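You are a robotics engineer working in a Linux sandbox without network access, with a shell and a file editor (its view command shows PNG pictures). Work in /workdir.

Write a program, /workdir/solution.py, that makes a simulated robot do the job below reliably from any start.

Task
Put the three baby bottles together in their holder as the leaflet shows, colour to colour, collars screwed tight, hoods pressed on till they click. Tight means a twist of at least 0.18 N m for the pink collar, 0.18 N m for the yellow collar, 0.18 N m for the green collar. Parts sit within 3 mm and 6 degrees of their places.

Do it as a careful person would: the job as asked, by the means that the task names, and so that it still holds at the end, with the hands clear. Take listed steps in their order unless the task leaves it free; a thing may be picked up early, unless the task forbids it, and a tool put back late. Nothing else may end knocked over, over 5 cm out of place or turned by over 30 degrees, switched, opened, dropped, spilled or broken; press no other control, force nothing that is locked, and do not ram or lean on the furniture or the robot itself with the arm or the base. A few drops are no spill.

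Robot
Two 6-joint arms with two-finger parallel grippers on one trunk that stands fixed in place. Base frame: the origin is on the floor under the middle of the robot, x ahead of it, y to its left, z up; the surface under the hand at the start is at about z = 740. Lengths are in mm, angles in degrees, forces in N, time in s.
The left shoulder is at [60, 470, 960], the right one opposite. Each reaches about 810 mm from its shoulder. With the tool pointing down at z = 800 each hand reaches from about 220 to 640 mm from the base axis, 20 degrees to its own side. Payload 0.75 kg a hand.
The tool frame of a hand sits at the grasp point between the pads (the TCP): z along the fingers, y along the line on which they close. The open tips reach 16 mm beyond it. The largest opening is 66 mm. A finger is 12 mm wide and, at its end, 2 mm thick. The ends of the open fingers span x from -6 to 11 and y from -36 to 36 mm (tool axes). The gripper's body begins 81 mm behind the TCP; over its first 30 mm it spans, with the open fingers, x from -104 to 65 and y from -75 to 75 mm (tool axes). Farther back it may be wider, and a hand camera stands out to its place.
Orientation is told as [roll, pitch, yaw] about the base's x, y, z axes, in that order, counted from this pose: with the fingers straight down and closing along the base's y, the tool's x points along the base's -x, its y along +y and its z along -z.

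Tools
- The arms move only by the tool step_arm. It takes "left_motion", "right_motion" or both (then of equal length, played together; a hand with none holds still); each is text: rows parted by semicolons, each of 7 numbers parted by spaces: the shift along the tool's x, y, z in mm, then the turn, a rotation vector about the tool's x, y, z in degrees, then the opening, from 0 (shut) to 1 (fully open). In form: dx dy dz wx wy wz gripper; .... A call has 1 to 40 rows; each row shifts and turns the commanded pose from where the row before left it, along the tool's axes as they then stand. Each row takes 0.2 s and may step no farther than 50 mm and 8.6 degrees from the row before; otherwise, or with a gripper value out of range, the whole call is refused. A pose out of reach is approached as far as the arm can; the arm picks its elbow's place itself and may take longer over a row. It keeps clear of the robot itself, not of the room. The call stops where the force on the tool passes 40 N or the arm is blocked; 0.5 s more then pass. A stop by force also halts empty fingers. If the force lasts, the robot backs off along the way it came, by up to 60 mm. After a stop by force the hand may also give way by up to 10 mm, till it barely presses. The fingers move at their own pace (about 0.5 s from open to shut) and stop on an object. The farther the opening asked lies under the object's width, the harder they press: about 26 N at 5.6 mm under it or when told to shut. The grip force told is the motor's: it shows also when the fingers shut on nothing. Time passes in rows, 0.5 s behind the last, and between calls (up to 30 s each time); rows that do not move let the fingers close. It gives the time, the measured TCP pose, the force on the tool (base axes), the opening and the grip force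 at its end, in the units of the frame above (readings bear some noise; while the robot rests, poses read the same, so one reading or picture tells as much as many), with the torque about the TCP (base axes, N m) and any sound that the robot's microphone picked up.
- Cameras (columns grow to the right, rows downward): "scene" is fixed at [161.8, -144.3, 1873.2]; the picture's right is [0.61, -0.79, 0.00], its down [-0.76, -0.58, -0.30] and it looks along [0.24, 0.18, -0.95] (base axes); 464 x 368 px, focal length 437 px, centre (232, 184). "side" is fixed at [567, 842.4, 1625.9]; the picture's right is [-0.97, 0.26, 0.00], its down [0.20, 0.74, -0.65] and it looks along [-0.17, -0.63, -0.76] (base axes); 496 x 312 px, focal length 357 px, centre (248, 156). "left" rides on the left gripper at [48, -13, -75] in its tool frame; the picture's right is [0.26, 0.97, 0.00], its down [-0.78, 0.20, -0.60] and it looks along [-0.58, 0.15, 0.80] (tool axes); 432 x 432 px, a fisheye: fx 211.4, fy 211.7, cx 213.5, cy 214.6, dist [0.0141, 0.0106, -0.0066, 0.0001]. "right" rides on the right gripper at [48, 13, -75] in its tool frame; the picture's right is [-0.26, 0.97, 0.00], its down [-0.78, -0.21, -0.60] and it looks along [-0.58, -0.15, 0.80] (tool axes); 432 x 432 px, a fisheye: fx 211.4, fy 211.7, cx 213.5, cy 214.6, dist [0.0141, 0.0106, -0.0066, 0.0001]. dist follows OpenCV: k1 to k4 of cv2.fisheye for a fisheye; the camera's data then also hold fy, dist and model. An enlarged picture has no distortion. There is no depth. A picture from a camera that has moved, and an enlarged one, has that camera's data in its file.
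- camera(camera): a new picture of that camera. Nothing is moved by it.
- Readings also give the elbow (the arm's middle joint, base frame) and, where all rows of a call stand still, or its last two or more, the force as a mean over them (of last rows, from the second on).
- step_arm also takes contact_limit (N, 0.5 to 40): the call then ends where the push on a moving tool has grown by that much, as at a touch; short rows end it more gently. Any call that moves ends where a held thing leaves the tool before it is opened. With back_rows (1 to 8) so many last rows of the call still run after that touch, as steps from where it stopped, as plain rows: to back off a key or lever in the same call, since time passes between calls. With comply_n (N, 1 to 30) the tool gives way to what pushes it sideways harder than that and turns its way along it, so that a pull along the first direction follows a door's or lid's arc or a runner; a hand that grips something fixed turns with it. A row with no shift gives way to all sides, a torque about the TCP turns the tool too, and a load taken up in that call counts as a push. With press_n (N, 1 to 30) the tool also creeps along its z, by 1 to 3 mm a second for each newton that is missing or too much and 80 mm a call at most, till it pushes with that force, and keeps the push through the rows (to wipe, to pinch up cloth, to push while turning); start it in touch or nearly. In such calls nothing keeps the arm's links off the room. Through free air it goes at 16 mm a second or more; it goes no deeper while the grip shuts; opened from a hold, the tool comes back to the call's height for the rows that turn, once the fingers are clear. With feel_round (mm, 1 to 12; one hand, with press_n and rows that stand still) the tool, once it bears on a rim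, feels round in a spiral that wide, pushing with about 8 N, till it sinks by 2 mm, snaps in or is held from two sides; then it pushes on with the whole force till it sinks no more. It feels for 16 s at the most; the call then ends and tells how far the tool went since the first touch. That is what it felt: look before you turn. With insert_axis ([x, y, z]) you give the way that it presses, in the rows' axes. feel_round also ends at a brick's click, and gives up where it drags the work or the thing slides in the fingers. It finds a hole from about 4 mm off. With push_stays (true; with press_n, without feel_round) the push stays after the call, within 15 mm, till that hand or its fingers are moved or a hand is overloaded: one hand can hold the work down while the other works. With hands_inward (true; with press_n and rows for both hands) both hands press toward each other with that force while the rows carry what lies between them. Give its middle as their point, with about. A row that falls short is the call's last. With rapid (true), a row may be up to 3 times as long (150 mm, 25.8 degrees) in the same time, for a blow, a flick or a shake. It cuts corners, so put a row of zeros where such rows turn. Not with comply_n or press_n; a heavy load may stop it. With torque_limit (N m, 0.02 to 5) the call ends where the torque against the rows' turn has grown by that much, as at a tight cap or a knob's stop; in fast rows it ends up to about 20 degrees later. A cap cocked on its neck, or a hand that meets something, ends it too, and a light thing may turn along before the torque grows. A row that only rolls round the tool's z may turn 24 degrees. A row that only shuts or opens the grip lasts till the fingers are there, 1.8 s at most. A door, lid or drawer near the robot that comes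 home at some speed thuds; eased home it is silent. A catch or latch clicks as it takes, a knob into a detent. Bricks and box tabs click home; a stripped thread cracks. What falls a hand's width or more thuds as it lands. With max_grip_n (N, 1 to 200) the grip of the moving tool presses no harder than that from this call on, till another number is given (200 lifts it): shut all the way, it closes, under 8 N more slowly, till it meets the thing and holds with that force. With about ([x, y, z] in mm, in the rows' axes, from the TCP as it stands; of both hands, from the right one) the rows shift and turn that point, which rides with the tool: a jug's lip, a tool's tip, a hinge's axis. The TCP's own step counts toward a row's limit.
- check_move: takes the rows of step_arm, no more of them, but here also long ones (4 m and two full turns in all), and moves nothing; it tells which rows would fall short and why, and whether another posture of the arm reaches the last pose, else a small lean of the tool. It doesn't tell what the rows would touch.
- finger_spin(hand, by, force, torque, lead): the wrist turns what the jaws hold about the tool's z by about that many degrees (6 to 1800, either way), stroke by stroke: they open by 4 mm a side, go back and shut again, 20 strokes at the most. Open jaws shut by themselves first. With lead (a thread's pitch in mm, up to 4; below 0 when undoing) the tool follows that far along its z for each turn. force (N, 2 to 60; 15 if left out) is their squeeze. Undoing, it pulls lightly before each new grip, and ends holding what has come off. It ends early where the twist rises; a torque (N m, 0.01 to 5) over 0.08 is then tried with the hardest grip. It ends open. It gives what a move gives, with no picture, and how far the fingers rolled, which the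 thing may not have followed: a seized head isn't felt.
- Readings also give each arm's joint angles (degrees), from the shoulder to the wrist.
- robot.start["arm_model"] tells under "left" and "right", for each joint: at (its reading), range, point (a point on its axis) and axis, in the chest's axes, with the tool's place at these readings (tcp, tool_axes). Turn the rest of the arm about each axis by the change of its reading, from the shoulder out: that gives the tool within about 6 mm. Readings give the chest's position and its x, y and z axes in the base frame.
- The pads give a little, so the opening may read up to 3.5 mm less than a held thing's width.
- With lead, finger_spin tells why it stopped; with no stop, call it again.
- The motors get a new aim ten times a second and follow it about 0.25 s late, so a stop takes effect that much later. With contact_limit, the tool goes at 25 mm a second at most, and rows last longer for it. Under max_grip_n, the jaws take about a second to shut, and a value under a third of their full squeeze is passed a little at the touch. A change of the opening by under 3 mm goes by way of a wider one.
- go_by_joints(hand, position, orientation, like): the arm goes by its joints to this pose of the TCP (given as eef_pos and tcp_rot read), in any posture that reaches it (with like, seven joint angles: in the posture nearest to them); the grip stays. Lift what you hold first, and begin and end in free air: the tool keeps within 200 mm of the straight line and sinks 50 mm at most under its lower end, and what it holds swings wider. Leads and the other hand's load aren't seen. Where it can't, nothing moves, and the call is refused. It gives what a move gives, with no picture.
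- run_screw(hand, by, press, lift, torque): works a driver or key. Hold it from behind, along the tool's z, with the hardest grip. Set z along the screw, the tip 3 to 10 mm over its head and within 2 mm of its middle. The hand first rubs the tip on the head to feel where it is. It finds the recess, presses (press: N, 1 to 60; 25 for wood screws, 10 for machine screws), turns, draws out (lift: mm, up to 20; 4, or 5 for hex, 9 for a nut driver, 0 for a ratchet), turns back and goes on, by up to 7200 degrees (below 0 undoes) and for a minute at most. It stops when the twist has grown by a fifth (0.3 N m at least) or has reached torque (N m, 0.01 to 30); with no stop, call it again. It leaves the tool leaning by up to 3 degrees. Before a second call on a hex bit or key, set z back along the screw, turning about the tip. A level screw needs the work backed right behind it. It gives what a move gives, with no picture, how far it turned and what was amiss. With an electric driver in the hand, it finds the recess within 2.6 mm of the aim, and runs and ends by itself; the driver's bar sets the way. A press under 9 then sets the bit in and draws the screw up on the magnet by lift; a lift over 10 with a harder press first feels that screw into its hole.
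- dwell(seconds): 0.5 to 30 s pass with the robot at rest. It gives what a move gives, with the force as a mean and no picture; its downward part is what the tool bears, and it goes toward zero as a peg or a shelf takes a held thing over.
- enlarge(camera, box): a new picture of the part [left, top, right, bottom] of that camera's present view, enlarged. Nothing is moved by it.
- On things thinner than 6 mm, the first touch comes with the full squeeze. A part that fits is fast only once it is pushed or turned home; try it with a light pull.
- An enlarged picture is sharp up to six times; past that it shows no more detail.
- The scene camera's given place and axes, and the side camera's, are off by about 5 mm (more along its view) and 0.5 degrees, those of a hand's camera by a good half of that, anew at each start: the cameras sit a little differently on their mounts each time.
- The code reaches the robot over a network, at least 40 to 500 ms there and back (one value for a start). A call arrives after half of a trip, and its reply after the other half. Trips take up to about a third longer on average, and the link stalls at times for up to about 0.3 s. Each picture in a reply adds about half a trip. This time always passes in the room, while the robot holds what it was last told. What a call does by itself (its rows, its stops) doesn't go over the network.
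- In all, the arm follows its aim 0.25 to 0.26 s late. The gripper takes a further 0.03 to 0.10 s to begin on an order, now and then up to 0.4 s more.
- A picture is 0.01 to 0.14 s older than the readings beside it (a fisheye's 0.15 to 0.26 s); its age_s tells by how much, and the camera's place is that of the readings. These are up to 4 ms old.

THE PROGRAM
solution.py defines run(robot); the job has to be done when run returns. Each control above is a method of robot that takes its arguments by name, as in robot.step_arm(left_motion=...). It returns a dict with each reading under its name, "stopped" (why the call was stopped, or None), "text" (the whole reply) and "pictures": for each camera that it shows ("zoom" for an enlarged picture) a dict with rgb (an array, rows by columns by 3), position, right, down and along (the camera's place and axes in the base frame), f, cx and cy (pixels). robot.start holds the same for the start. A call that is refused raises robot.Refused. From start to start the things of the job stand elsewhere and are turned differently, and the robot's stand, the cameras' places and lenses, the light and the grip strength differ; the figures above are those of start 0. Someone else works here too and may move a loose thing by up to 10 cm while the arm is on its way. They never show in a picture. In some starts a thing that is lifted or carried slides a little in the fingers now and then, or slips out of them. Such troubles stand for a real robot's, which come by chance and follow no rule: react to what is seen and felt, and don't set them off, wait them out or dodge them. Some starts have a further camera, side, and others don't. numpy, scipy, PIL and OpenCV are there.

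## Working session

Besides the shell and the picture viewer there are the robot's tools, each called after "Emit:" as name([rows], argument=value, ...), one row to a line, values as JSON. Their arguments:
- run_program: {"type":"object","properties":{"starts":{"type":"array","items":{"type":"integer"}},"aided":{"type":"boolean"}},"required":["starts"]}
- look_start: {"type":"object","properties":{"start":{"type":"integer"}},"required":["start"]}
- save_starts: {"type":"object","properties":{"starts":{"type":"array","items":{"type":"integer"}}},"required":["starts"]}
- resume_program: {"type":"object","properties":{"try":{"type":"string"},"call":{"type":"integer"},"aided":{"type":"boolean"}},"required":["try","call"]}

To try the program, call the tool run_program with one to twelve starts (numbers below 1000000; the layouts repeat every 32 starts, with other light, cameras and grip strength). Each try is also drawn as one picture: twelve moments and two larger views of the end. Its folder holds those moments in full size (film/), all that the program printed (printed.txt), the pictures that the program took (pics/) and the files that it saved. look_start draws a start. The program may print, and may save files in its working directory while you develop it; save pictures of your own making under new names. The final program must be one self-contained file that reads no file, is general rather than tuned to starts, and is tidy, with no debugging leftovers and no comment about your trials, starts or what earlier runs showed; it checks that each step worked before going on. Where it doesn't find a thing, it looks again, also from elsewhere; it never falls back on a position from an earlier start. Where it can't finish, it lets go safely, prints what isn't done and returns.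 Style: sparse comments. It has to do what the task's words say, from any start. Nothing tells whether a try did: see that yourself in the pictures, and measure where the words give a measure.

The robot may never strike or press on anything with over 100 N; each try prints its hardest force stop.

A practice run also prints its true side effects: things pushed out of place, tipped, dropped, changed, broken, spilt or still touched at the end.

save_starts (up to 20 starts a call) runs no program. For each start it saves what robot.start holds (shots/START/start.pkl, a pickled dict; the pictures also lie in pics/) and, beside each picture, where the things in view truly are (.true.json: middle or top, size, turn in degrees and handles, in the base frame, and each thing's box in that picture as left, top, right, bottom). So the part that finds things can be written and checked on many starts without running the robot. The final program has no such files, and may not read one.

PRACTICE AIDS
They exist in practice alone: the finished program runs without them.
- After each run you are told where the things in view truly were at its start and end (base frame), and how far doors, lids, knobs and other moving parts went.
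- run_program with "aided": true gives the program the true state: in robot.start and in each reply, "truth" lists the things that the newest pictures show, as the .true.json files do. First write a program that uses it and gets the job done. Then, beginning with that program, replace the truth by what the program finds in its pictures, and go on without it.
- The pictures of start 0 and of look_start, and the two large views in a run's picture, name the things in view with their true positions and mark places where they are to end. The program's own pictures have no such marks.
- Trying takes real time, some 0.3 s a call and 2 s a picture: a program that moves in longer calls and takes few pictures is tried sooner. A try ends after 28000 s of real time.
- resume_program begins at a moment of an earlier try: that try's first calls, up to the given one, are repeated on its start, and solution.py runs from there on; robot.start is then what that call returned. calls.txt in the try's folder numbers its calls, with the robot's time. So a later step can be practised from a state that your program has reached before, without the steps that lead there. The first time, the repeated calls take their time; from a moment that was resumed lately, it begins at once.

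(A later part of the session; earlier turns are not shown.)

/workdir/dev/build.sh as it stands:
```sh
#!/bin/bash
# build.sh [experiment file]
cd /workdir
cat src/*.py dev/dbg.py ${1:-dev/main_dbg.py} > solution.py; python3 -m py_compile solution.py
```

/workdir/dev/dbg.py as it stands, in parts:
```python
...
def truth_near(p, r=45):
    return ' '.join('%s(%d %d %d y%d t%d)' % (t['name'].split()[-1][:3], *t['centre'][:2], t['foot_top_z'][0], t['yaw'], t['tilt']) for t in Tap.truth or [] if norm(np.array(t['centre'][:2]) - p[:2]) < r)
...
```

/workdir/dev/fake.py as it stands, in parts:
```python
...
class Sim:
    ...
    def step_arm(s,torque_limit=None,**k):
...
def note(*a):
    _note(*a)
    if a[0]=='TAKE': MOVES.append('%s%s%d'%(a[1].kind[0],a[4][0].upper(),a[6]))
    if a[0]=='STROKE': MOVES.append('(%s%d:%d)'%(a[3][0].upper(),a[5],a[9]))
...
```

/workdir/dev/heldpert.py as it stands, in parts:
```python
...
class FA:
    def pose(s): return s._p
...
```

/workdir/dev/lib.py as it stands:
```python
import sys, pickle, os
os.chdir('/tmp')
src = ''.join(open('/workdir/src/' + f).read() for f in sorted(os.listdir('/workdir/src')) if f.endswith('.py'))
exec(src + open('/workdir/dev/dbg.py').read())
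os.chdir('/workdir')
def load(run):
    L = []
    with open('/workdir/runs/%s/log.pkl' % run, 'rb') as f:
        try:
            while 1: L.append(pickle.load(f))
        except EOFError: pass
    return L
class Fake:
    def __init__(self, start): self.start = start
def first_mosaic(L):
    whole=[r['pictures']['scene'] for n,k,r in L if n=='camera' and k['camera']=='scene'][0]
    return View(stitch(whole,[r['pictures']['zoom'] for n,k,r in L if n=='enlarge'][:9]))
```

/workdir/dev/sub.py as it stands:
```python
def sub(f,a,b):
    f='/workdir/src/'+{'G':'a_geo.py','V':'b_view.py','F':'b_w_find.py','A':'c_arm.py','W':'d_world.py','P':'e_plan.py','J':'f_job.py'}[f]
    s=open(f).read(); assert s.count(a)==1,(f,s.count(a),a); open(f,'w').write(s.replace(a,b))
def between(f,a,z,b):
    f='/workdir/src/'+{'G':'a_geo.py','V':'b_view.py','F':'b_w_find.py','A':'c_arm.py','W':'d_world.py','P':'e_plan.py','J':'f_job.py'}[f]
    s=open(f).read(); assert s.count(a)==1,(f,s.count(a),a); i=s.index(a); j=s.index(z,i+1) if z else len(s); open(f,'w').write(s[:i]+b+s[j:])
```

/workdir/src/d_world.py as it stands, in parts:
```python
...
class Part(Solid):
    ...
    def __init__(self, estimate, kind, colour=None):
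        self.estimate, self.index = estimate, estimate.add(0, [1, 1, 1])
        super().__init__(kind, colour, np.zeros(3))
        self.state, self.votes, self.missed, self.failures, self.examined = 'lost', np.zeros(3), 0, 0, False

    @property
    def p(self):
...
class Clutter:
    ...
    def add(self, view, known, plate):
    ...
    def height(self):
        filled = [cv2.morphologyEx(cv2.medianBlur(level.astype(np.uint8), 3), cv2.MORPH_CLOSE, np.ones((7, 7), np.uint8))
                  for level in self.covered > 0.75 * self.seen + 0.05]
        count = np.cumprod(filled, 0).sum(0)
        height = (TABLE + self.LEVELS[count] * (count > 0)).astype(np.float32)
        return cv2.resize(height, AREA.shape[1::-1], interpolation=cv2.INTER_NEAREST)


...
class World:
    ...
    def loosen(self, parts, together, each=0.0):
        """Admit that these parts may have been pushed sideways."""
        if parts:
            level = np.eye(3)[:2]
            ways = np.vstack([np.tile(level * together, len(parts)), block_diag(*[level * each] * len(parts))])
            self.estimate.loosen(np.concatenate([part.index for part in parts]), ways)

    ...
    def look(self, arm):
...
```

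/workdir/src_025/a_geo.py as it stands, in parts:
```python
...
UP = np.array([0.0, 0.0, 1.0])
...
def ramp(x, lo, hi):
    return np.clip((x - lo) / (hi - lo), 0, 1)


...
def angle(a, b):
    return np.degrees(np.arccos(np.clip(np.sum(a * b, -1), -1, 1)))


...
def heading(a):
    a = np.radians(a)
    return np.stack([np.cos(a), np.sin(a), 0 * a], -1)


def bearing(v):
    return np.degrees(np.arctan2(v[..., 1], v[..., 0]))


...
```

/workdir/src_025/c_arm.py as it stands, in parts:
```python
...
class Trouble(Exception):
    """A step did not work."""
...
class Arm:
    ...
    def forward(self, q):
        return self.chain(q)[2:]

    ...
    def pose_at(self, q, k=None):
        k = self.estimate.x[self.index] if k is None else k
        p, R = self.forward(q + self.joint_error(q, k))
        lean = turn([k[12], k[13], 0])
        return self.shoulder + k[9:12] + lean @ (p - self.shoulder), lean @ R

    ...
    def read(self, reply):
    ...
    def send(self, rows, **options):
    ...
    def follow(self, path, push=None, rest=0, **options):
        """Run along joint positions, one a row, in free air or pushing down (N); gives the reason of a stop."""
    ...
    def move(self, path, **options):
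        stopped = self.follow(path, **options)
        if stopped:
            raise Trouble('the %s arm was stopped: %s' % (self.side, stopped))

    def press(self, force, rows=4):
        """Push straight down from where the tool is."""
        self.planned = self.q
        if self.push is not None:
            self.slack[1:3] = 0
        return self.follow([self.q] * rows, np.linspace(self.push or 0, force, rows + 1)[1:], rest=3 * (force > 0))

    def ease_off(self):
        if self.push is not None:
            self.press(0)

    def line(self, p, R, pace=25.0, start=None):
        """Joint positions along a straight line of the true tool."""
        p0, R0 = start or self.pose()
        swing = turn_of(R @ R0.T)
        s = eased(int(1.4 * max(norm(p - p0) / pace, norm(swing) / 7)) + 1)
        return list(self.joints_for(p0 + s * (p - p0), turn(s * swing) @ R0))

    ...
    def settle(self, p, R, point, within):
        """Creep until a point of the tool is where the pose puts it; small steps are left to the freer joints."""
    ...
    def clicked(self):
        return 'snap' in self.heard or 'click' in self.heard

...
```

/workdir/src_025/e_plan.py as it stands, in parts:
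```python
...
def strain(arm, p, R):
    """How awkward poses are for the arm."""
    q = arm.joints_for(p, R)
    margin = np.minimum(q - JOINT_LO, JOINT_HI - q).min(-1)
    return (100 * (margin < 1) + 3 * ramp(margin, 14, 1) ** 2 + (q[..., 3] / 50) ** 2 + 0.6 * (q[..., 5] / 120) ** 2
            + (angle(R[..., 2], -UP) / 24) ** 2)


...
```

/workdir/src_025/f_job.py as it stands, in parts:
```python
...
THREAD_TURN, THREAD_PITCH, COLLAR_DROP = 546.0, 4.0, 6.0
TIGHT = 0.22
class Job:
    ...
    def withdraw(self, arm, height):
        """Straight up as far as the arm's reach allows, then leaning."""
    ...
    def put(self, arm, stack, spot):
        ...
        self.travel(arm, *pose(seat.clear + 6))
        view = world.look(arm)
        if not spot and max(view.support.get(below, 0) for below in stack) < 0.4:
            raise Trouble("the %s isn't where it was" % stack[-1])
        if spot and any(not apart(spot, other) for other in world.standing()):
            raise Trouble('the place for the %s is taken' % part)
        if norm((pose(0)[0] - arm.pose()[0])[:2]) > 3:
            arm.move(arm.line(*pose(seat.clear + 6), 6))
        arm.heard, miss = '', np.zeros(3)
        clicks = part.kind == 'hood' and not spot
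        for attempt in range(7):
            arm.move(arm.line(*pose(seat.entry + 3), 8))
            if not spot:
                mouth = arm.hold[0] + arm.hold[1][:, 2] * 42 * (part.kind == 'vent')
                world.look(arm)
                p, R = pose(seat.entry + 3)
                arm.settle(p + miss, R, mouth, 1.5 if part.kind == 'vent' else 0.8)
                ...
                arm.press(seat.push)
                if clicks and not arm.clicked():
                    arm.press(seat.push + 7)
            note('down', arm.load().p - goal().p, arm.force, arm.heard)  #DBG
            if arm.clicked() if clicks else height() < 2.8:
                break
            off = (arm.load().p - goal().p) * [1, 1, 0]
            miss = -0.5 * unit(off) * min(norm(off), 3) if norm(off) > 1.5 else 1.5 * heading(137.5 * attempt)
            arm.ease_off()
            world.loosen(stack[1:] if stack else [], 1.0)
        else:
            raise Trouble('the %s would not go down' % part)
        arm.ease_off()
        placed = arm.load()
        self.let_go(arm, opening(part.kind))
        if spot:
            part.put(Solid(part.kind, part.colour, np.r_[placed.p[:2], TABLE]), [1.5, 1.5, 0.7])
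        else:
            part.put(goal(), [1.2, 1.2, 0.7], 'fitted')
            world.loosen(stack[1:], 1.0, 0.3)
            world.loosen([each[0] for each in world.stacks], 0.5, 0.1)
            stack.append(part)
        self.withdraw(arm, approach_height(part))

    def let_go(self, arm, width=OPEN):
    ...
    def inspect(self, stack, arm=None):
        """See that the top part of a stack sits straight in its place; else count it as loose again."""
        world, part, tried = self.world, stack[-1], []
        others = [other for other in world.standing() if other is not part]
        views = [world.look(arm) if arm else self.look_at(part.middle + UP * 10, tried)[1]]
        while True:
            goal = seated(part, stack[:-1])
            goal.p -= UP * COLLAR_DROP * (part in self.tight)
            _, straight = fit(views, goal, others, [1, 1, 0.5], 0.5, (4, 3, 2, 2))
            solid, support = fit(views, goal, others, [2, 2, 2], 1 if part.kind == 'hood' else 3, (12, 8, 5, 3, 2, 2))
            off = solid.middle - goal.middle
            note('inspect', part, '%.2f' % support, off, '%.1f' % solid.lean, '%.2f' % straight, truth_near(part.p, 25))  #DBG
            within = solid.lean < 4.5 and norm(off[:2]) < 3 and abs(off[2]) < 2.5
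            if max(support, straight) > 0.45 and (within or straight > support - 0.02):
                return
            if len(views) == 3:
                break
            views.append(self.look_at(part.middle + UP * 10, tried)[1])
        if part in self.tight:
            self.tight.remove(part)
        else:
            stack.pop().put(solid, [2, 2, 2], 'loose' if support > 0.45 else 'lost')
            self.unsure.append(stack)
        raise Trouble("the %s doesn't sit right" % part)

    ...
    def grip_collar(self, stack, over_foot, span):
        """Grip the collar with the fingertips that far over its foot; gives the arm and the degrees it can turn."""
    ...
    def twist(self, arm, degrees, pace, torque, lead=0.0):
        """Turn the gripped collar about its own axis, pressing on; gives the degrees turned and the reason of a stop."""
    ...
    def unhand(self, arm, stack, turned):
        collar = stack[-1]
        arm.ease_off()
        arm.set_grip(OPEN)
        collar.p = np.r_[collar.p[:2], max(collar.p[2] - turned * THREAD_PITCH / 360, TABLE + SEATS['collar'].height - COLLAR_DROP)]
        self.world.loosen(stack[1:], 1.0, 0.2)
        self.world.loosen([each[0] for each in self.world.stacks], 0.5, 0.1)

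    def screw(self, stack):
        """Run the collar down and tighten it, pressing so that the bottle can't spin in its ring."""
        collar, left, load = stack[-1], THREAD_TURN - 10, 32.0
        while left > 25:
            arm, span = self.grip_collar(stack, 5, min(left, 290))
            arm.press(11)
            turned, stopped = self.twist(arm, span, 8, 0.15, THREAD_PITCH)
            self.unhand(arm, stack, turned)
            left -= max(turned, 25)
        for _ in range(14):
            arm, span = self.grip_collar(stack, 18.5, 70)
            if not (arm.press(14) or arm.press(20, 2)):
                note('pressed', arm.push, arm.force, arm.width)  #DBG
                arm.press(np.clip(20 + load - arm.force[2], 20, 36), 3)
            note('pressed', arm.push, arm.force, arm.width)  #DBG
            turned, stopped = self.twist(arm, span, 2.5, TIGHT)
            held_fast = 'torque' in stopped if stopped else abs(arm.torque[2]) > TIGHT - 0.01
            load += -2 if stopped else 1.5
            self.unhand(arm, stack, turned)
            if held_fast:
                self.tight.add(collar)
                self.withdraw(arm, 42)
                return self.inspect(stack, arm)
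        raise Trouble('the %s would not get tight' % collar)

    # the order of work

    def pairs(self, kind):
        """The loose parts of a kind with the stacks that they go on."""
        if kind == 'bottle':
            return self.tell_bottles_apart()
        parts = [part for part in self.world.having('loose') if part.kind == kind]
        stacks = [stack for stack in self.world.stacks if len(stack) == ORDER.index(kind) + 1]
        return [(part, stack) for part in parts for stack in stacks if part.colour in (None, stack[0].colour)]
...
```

```bash
cd /workdir; python3 dev/sum.py s 025_start3{3,4,7,9} 025_start4{1,2} | cut -c1-420
```

```text
025_start33 
  278 pink:|t0 w52 d207 290°F16T4 |t0 w53 d280 246°F19T3 |t0 w45 d35 P24/33 13°F5T0 TQ =d21 
  360 green:|t12 w52 d15 144°F17T-1 |t12 w52 d234 150°F15T4 |t12 w52 d86 150°F13T8 |t6 w52 d297 92°F15T4 |t6 w45 d208 P3/45 70°F-2T1 |t6 w45 d208 P27/26 2°F3T0 FORCE |t6 w43 d208 P0/43 70°F-1T2 |t6 w45 d208 P30/34 2°F2T-5 FORCE |t6 w26 d207 
  !446 the grip on the green collar is wrong
   |t18 w51 d207 105°F4T-1 TQ |t18 w48 d189 14°F0T-4 TQ |t12 w53 d189 97°F2T-1 TQ |t18 w52 d189 17°F-2T-1 TQ |t12 w53 d189 149°F15T11 |t12 w51 d187 108°F4T0 TQ |t6 w53 d187 25°F14T13 |t6 w45 d187 P28/34 2°F1T-7 FORCE |t6 w45 d187 P28/33 2°F2T-4 FORCE |t6 w45 d187 P26/28 7°F2T-6 TQ =d187 
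  601 yellow:|t0 w51 d359 290°F16T2 |t0 w51 d71 246°F14T3 |t0 w45 d186 P29/34 4°F2T-2 FORCE |t0 w45 d184 P25/33 13°F4T-2 TQ =d172 
  !698 the pink hood would not go down
   
  !759 the pink hood would not go down
   =d23 
  !831 the pink hood would not go down
  
025_start34 
  !184 the teat isn't where it was
   
  310 yellow:|t0 w52 d55 290°F19T9 |t0 w51 d128 246°F24T17 |t0 w45 d244 P27/33 8°F2T0 FORCE |t0 w46 d238 P24/26 10°F0T-8 TQ =d229 
  421 green:|t0 w51 d186 290°F19T12 |t0 w52 d257 246°F17T13 |t0 w44 d12 P26/27 12°F4T-3 TQ =d1 
  474 pink:|t0 w51 d266 290°F17T10 |t0 w52 d338 246°F17T9 |t0 w45 d96 P26/31 18°F4T1 TQ =d80
025_start37 
  286 yellow:|t0 w52 d26 290°F16T3 |t0 w52 d103 246°F17T4 |t0 w45 d219 P22/28 8°F3T0 FORCE |t0 w45 d212 P26/34 13°F2T0 TQ =d200 
  367 pink:|t0 w53 d59 290°F18T6 |t0 w53 d131 246°F17T8 |t0 w44 d248 P24/32 25°F4T-1 TQ =d232 
  425 green:|t24 w52 d120 108°F12T8 |t24 w53 d10 108°F14T11 |t24 w52 d263 108°F14T7 |t24 w53 d156 108°F12T12 |t24 w53 d49 104°F14T8 |t18 w45 d306 P27/33 1°F1T-3 FORCE |t18 w45 d306 P24/31 26°F0T-1 TQ =d291
025_start39 
  296 pink:|t18 w52 d276 144°F15T10 |t18 w52 d133 144°F16T6 |t18 w53 d351 144°F16T10 |t12 w52 d207 104°F15T7 |t12 w45 d103 P27/32 1°F-1T1 FORCE |t12 w44 d98 P25/29 7°F-2T-2 FORCE |t12 w45 d90 P25/27 5°F2T1 TQ =d89 
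  391 yellow:|t18 w53 d233 138°F14T11 |t18 w52 d97 138°F12T8 |t18 w51 d321 144°F15T4 |t12 w53 d177 116°F14T3 |t12 w46 d62 P28/32 3°F-1T-4 FORCE |t12 w45 d56 P25/30 5°F-1T-4 FORCE |t12 w44 d50 P22/30 7°F1T-6 TQ =d46 
  541 green:|t24 w52 d250 126°F15T10 |t24 w53 d127 126°F15T11 |t24 w53 d2 132°F14T10 |t18 w52 d232 120°F14T6 |t12 w52 d110 31°F17T4 |t12 w44 d79 P24/24 21°F3T3 TQ =d62
025_start41 
  296 green:|t12 w52 d284 156°F14T1 |t12 w52 d132 156°F13T8 |t12 w52 d337 162°F15T8 |t6 w53 d176 62°F16T0 |t6 w45 d115 P5/45 70°F-1T3 |t6 w45 d113 P30/29 1°F3T-4 FORCE |t6 w44 d117 P25/32 20°F5T-1 TQ =d98 
  379 yellow:|t0 w52 d236 290°F16T0 |t0 w52 d305 246°F16T-1 |t0 w44 d57 P25/34 9°F-1T4 TQ =d49 
  453 pink:|t0 w52 d92 290°F17T0 |t0 w53 d164 246°F17T-2 |t0 w45 d280 P27/37 13°F2T-3 TQ =d265
025_start42 
  242 yellow:|t0 w53 d126 290°F16T7 |t0 w53 d197 246°F16T1 |t0 w44 d310 P21/32 10°F0T-4 TQ =d300 
  312 pink:|t0 w53 d58 290°F17T1 |t0 w53 d129 245°F18T10 |t0 w46 d246 P25/33 16°F1T-8 TQ =d231 
  368 green:|t0 w53 d201 290°F15T5 |t0 w53 d274 246°F15T4 |t0 w45 d37 P20/32 32°F4T1 TQ =d14
```

```bash
cd /workdir; cat > /tmp/e.py <<'E'
exec(open('/workdir/dev/sub.py').read())
between('J','    def screw(self, stack):','    # the order of work','''    def bear_down(self, arm, load):
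        """Push on the gripped collar until the force reads about that load; False where that was stopped."""
        push = 10.0
        for _ in range(4):
            if arm.press(push, 3):
                return False
            note('pressed', arm.push, arm.force, arm.width)  #DBG
            if arm.force[2] > load - 2 or push > 34:
                break
            push += min(0.8 * (load - arm.force[2]), 10)
        return True

    def screw(self, stack):
        """Run the collar down and tighten it, pressing so that the bottle can't spin in its ring."""
        collar, load = stack[-1], 28.0
        while collar.to_turn > 35:
            arm, span = self.grip_collar(stack, 5, min(collar.to_turn - 10, 290))
            arm.press(11)
            turned, stopped = self.twist(arm, span, 8, 0.15, THREAD_PITCH)
            self.unhand(arm, stack, turned)
            collar.to_turn -= max(turned, 120 if stopped else 25)
        for _ in range(14):
            arm, span = self.grip_collar(stack, 18.5, 70)
            turns, stopped = [], 'torque'
            while stopped and 'torque' in stopped and len(turns) < 3 and not self.is_tight(turns):
                if not self.bear_down(arm, load):
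                    stopped = 'force'
                    break
                turned, stopped = self.twist(arm, max(span - sum(turns), 14), 2.5, TIGHT)
                turns.append(turned)
            self.unhand(arm, stack, sum(turns))
            if stopped and 'torque' in stopped and self.is_tight(turns):
                self.tight.add(collar)
                self.withdraw(arm, 42)
                return self.inspect(stack, arm)
            load = np.clip(load + (2 if not stopped else 0 if 'torque' in stopped else -1.5), 22, 35)
        raise Trouble('the %s would not get tight' % collar)

    @staticmethod
    def is_tight(turns):
        """Whether a twist that met the torque was repeated and hardly got further."""
        return len(turns) > 1 and turns[-1] < 10

''')
sub('W',"""self.examined = 'lost', np.zeros(3), 0, 0, False
""","""self.examined = 'lost', np.zeros(3), 0, 0, False
        self.to_turn = 0.0
""")
sub('J',"""            stack.append(part)
        self.withdraw""","""            stack.append(part)
            part.to_turn, part.failures = THREAD_TURN, 0
        self.withdraw""")
sub('J',"""        if part in self.tight:
            self.tight.remove(part)
""","""        if part in self.tight:
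            part.failures += 1
            if part.failures > 2:
                return print("The %s holds the twist, but its seat can't be confirmed." % part)
            self.tight.remove(part)
""")
sub('P',"""            + (angle(R[..., 2], -UP) / 24) ** 2)""","""            + 1.5 * ramp(q[..., 2], 65, 30) + (angle(R[..., 2], -UP) / 24) ** 2)""")
between('J',"        arm.heard, miss = '', np.zeros(3)","        arm.ease_off()\n        placed","""        inward = -0.7 * heading(bearing(goal().p - arm.shoulder))
        arm.heard, miss = '', inward
        clicks = part.kind == 'hood' and not spot
        for attempt in range(8):
            p, R = pose(seat.entry + 3.5)
            arm.move(arm.line(p + miss, R, 8))
            if not spot:
                mouth = arm.hold[0] + arm.hold[1][:, 2] * 42 * (part.kind == 'vent')
                world.look(arm)
                p, R = pose(seat.entry + 3.5)
                arm.settle(p + miss, R, mouth, 1.5)
            for lift in (seat.entry - 6, 0) if seat.entry > 10 else (0,):
                p, R = pose(lift)
                arm.follow(arm.line(p + miss * (lift > 0 or seat.entry < 10), R, 3, arm.pose_at(arm.centre)), push=0)
                if height() > lift + 4 and part.kind in ('collar', 'hood', 'teat') and not spot:
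                    note('blocked', arm.load().p - goal().p, arm.force, 'rad', round(bearing(-inward)))  #DBG
                    t0 = world.robot.dwell(seconds=0.5)['t']
                    arm.send([[0, 0, 0, 0, 0, 0, arm.grip]] * 3, press_n=max(seat.push, 6), feel_round=3, insert_axis=list(arm.forward(arm.q)[1].T @ -UP))
                    r = world.robot.dwell(seconds=0.5); arm.read(r); arm.push = None; arm.planned = arm.centre = arm.q
                    note('felt', arm.load().p - goal().p, arm.force, 'took %.1f' % (r['t'] - t0))  #DBG
                    world.look(arm)
                    note('truth', truth_near(goal().p, 25))  #DBG
                if height() > lift + 4:
                    break
            else:
                arm.press(seat.push)
                if clicks and not arm.clicked():
                    arm.press(seat.push + 7)
            note('down', arm.load().p - goal().p, arm.force, arm.heard)  #DBG
            if arm.clicked() if clicks else height() < 2.8:
                break
            miss = inward + 1.0 * heading(137.5 * attempt) * (attempt > 0)
            arm.ease_off()
            world.loosen(stack[1:] if stack else [], 1.0)
        else:
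            raise Trouble('the %s would not go down' % part)
""")
E
python3 /tmp/e.py; dev/build.sh; sed -n 1,200p dev/fake.py | head -80
```

```text
# kinematic stand-in for the robot: tests logic and planning only.  usage: fake.py layout...
exec(open('/workdir/dev/lib.py').read())
import time, traceback, json
sketch=lambda *a:None
RGB={'pink':(.85,.3,.5),'yellow':(.85,.68,.12),'green':(.2,.65,.28),'white':(.8,.78,.75),'blue':(.15,.42,.8),'amber':(.75,.45,.1)}
def render(view,solids,arm=None):
    h,w=view.blind.shape; im=np.zeros((h,w,3),np.uint8); im[:]=(95,55,33); polys=[]
    a=heading(np.arange(0,361,12))
    for s in solids:
        pr=s.shape.profile
        if s.kind=='bottle': pr=np.insert(pr,3,[(27,64),(27,73)],0)
        if ((s.middle-view.p)@view.R)[2]<5: continue
        for (r0,z0),(r1,z1) in zip(pr,np.roll(pr,-1,0)):
            if r0==r1==0: continue
            A=s.p+(a*r0+UP*z0)@s.R.T; B=s.p+(a*r1+UP*z1)@s.R.T
            Q=np.stack([A[:-1],A[1:],B[1:],B[:-1]],1); n=unit((unit(a[:-1]+a[1:])*(z1-z0)-UP*(r1-r0))@s.R.T); c=Q.mean(1)
            col=np.array(RGB[s.colour if (s.kind=='bottle' and z0==64) else s.tint]); uv=np.round(view.project(Q).clip(-2e3,4e3)*16).astype(np.int32)
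            sh=(0.72+0.28*n[:,2])*(0.2 if s.kind=='collar' and z1<=z0 and z0<24.9 and r0<22.5 else 1)
            for i in np.nonzero(np.sum(n*(view.p-c),1)>0)[0]: polys.append((norm(c[i]-view.p),uv[i],col*sh[i]*255))
    for s in solids:
        if s.kind=='collar' and s.lean<5 and s.p[2]<745: polys.append((1e5,np.round(view.project(s.p+a*24).clip(-2e3,4e3)*16).astype(np.int32),np.array([12.,8,5])))
    for d,uv,c in sorted(polys,key=lambda x:-x[0]): cv2.fillConvexPoly(im,uv,c.tolist(),cv2.LINE_8,4)
    if arm:
        p,R=arm.forward(arm.q)
        for side,pair in itertools.product((1,-1),zip(FINGER,FINGER[1:])):
            C=[(x,side*(arm.width/2+t),z) for z,lo,hi,th in pair for x in (lo+1,hi-1) for t in (0,th)]
            cv2.fillConvexPoly(im,cv2.convexHull(np.round(view.project(p+np.array(C)@R.T)).astype(np.int32)),(15,15,15))
    return cv2.GaussianBlur(im,(0,0),0.7)
class Sim:
    Refused=type("Refused",(Exception,),{})
    def __init__(s,n,event=None):
        s.start=pickle.load(open('/workdir/shots/%d/start.pkl'%n,'rb')); s.event=event
        tr=json.load(open([os.path.join(d,f) for d,_,fs in os.walk('/workdir/shots/%d'%n) for f in fs if f.endswith('scene.true.json')][0]))
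        s.T=true_solids(TRUTHS[n])
        for t in s.T:
            if getattr(t,'tilt',0)>30: m=t.middle; t.R=rot_z(t.yaw)@rot_y(75); t.p=np.r_[m[:2],0]-t.axis*34; t.p[2]+=740-t.skin()[:,2].min()
        s.held={}; s.w={'left':66,'right':66}; s.rows=0; s.calls=0; s.pics=0; s.hits={}; s.grips=0
    def step_arm(s,torque_limit=None,**k):
        (key,text),=k.items(); side=key[:-7]; arm=s.job.world.arms[side=='right']; s.calls+=1
        rows=np.array([r.split() for r in text.split(';')],float); assert len(rows)<=40 and norm(rows[:,:3]).max()<50 and norm(rows[:,3:6]).max()<8.6,rows; s.rows+=len(rows)+4
        q0=arm.q; q=arm.planned; p0,R0=arm.forward(q0); p,R=arm.forward(q); g=rows[-1,6]; r={'stopped':None}
        if np.minimum(q-JOINT_LO,JOINT_HI-q).min()<-1.5: s.hits['limit']=q.round()
        if side in s.held:
            t,hp,hR=s.held[side]
            if torque_limit:
                t.turned=getattr(t,'turned',0)+(bearing(R0[:,1])-bearing(R[:,1])+20)%360-20; t.p[2]=851-min(t.turned,546)/91
                if t.turned>546: r['stopped']='torque'
            elif not hasattr(t,'turned'): t.p,t.R=p+R@hp,R@hR
            if t.kind=='hood' and abs(t.p[2]-862.5)<2: r['heard']='snap'
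            if s.event and s.event(s,t,side): pass
            elif g>0:
                del s.held[side]
                if not hasattr(t,'turned'):
                    t.R=np.eye(3); t.p[2]=740 if t.p[2]<746 else 740+SEATS[t.kind].height
        if g==0 and side not in s.held and s.w[side]>1:
            s.w[side]=0
            for t in s.T:
                if t.kind!='ring' and norm(grip_point(t)-p-R@pad(t.kind))<(16 if t.kind=='collar' else 5) and (t.kind!='collar' or not any(o.kind=='hood' and norm(o.p-t.p)<25 for o in s.T)):
                    s.held[side]=t,R.T@(t.p-p),R.T@t.R; s.w[side]=2*GRIPS[t.kind].radius-2.5; s.grips+=1
        elif g>0: s.w[side]=66*g
        r.update({side+'_eef_pos':p,side+'_tcp_rot':Rotation.from_matrix(R@DOWN).as_euler('xyz',degrees=True),side+'_width':s.w[side],side+'_contact_force':[0,0,arm.push or 0],side+'_torque':[0,0,0]})
        return r
    def camera(s,camera):
        s.pics+=1; pic=dict(s.start['pictures'][camera]); v=View(pic); arm=None
        if camera!='scene':
            arm=s.job.world.arms[camera=='right']; v.p,v.R,_=arm.camera(np.zeros(20))
        else: s.big=dict(pic,rgb=np.zeros((1104,1392,3),np.uint8),f=3*pic['f'],cx=3*pic['cx'],cy=3*pic['cy']); s.big['rgb']=render(View(s.big),s.T)
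        pic['rgb']=render(v,s.T,arm); s.last=pic['rgb']; return {'pictures':{camera:pic}}
    def enlarge(s,camera,box):
        l,t,r,b=[3*x for x in box]; return {'pictures':{'zoom':dict(s.big,rgb=s.big['rgb'][t:b,l:r],cx=s.big['cx']-l,cy=s.big['cy']-t)}}
TRUTHS={n:load('020_start%d'%n)[0][2]['truth'] for n in range(12)}
for n in range(12,16):
    T={}
    for d,_,fs in list(os.walk('/workdir/shots/%d'%n))+list(os.walk('/workdir/shots/%d'%(n+32))):
        for f in fs:
            if f.endswith('.true.json'):
                j=json.load(open(os.path.join(d,f)))
                for t in (j if isinstance(j,list) else j['things']): T[t['name'],round(t['centre'][0]/30),round(t['centre'][1]/30)]=t
    TRUTHS[n]=list(T.values())
def go(n,event=None):
```

```bash
cd /workdir; export OMP_NUM_THREADS=1 OPENBLAS_NUM_THREADS=1; python3 dev/fake.py 0 | uniq -c | cut -c1-200 & python3 dev/fake.py 9 | uniq -c | cut -c1-200; wait; python3 - <<'E'
exec(open('/workdir/dev/lib.py').read())
L=load('025_start42')[:30]; print(L[20][2].keys())
E
```

```text
     20 Trying again: the pink collar would not get tight.
      1 Not done: tightening the pink collar, fitting the pink hood, fitting the yellow collar, fitting the yellow hood, fitting the green collar, fitting the green hood.
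      1 9 18 [5, 4, 4] calls 4518 pics 372 sim 11150s cpu 169s {} hL30 cL46 bL0 bL12 bL0 vL0 vL12 vL18 tR0 tL6 tR12 tL0 tR41 cL0 (L0:290) (L0:246) (L0:70) (L0:70) (L0:70) (L0:70) (L0:70) (L0:70) (L0:7
     20 Trying again: the green collar would not get tight.
      1 Not done: fitting the pink collar, fitting the pink hood, fitting the yellow collar, fitting the yellow hood, tightening the green collar, fitting the green hood.
      1 0 18 [4, 4, 5] calls 4461 pics 360 sim 10997s cpu 174s {} bL0 bL0 bL18 vL0 vL0 vL24 tL6 tR18 tR24 cR6 (L0:290) (L0:246) (L0:70) (L0:70) (L0:70) (L0:70) (L0:70) (L0:70) (L0:70) (L0:70) (L0:70) 
dict_keys(['stopped', 'text', 't', 'left_eef_pos', 'left_tcp_rot', 'left_contact_force', 'left_torque', 'left_width', 'left_finger_force', 'left_joint angles', 'left_elbow', 'right_eef_pos', 'right_tcp_rot', 'right_contact_force', 'right_torque', 'right_width', 'right_finger_force', 'right_joint angles', 'right_elbow', "left joints allow a turn about the tool's z of", 'chest position', 'chest axes', 'truth', 'pictures'])
```

```bash
cd /workdir; cat > /tmp/e.py <<'E'
exec(open('/workdir/dev/sub.py').read())
between('J',"        for _ in range(14):\n            arm, span = self.grip_collar(stack, 18.5, 70)",'    # the order of work','''        for _ in range(14):
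            arm, span = self.grip_collar(stack, 18.5, 70)
            total, stopped = 0.0, None
            for _ in range(2):
                if not self.bear_down(arm, load):
                    stopped = 'force'
                    break
                turned, stopped = self.twist(arm, max(span - total, 25), 2.5, TIGHT)
                total += turned
                if 'torque' not in str(stopped):
                    break
            self.unhand(arm, stack, total)
            if 'torque' in str(stopped):
                self.tight.add(collar)
                self.withdraw(arm, 42)
                return self.inspect(stack, arm)
            load = np.clip(load + (-1.5 if stopped else 2), 22, 35)
        raise Trouble('the %s would not get tight' % collar)

''')
sub('J',"t0 = world.robot.dwell(seconds=0.5)['t']","t0 = arm.read(world.robot.step_arm(**{arm.side + '_motion': '0 0 0 0 0 0 0'}))['t']")
sub('J',"r = world.robot.dwell(seconds=0.5); arm.read(r);","r = world.robot.step_arm(**{arm.side + '_motion': '0 0 0 0 0 0 0'}); arm.read(r);")
E
python3 /tmp/e.py; dev/build.sh; export OMP_NUM_THREADS=1 OPENBLAS_NUM_THREADS=1; python3 dev/fake.py 0 | uniq -c | cut -c1-300 & python3 dev/fake.py 14 | uniq -c | cut -c1-300; wait
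```

```text
      1 All three bottles are assembled.
      1 0 18 [6, 6, 6] calls 334 pics 104 sim 899s cpu 54s {} bL0 bL0 bL18 vL0 vL0 vL24 tL6 tR18 tR24 cR6 (L0:290) (L0:246) (L0:70) cR0 cL12 (L0:290) (L0:246) (L0:70) cL6 (L0:290) (L0:246) (L0:70) hR0 hL12 hL18 hR30
      1 All three bottles are assembled.
      1 14 19 [6, 6, 6] calls 375 pics 113 sim 996s cpu 58s {} bL0 bL6 bL0 vL0 vL0 vL12 tR6 tL0 tR6 tL0 tR12 tL6 cR12 cL0 (L0:290) (L0:245) (L0:70) cL6 (L0:290) (L0:246) (L0:70) cL24 (L0:290) (L6:246) (L12:70) hL6 hL12 hR18 hL0
```

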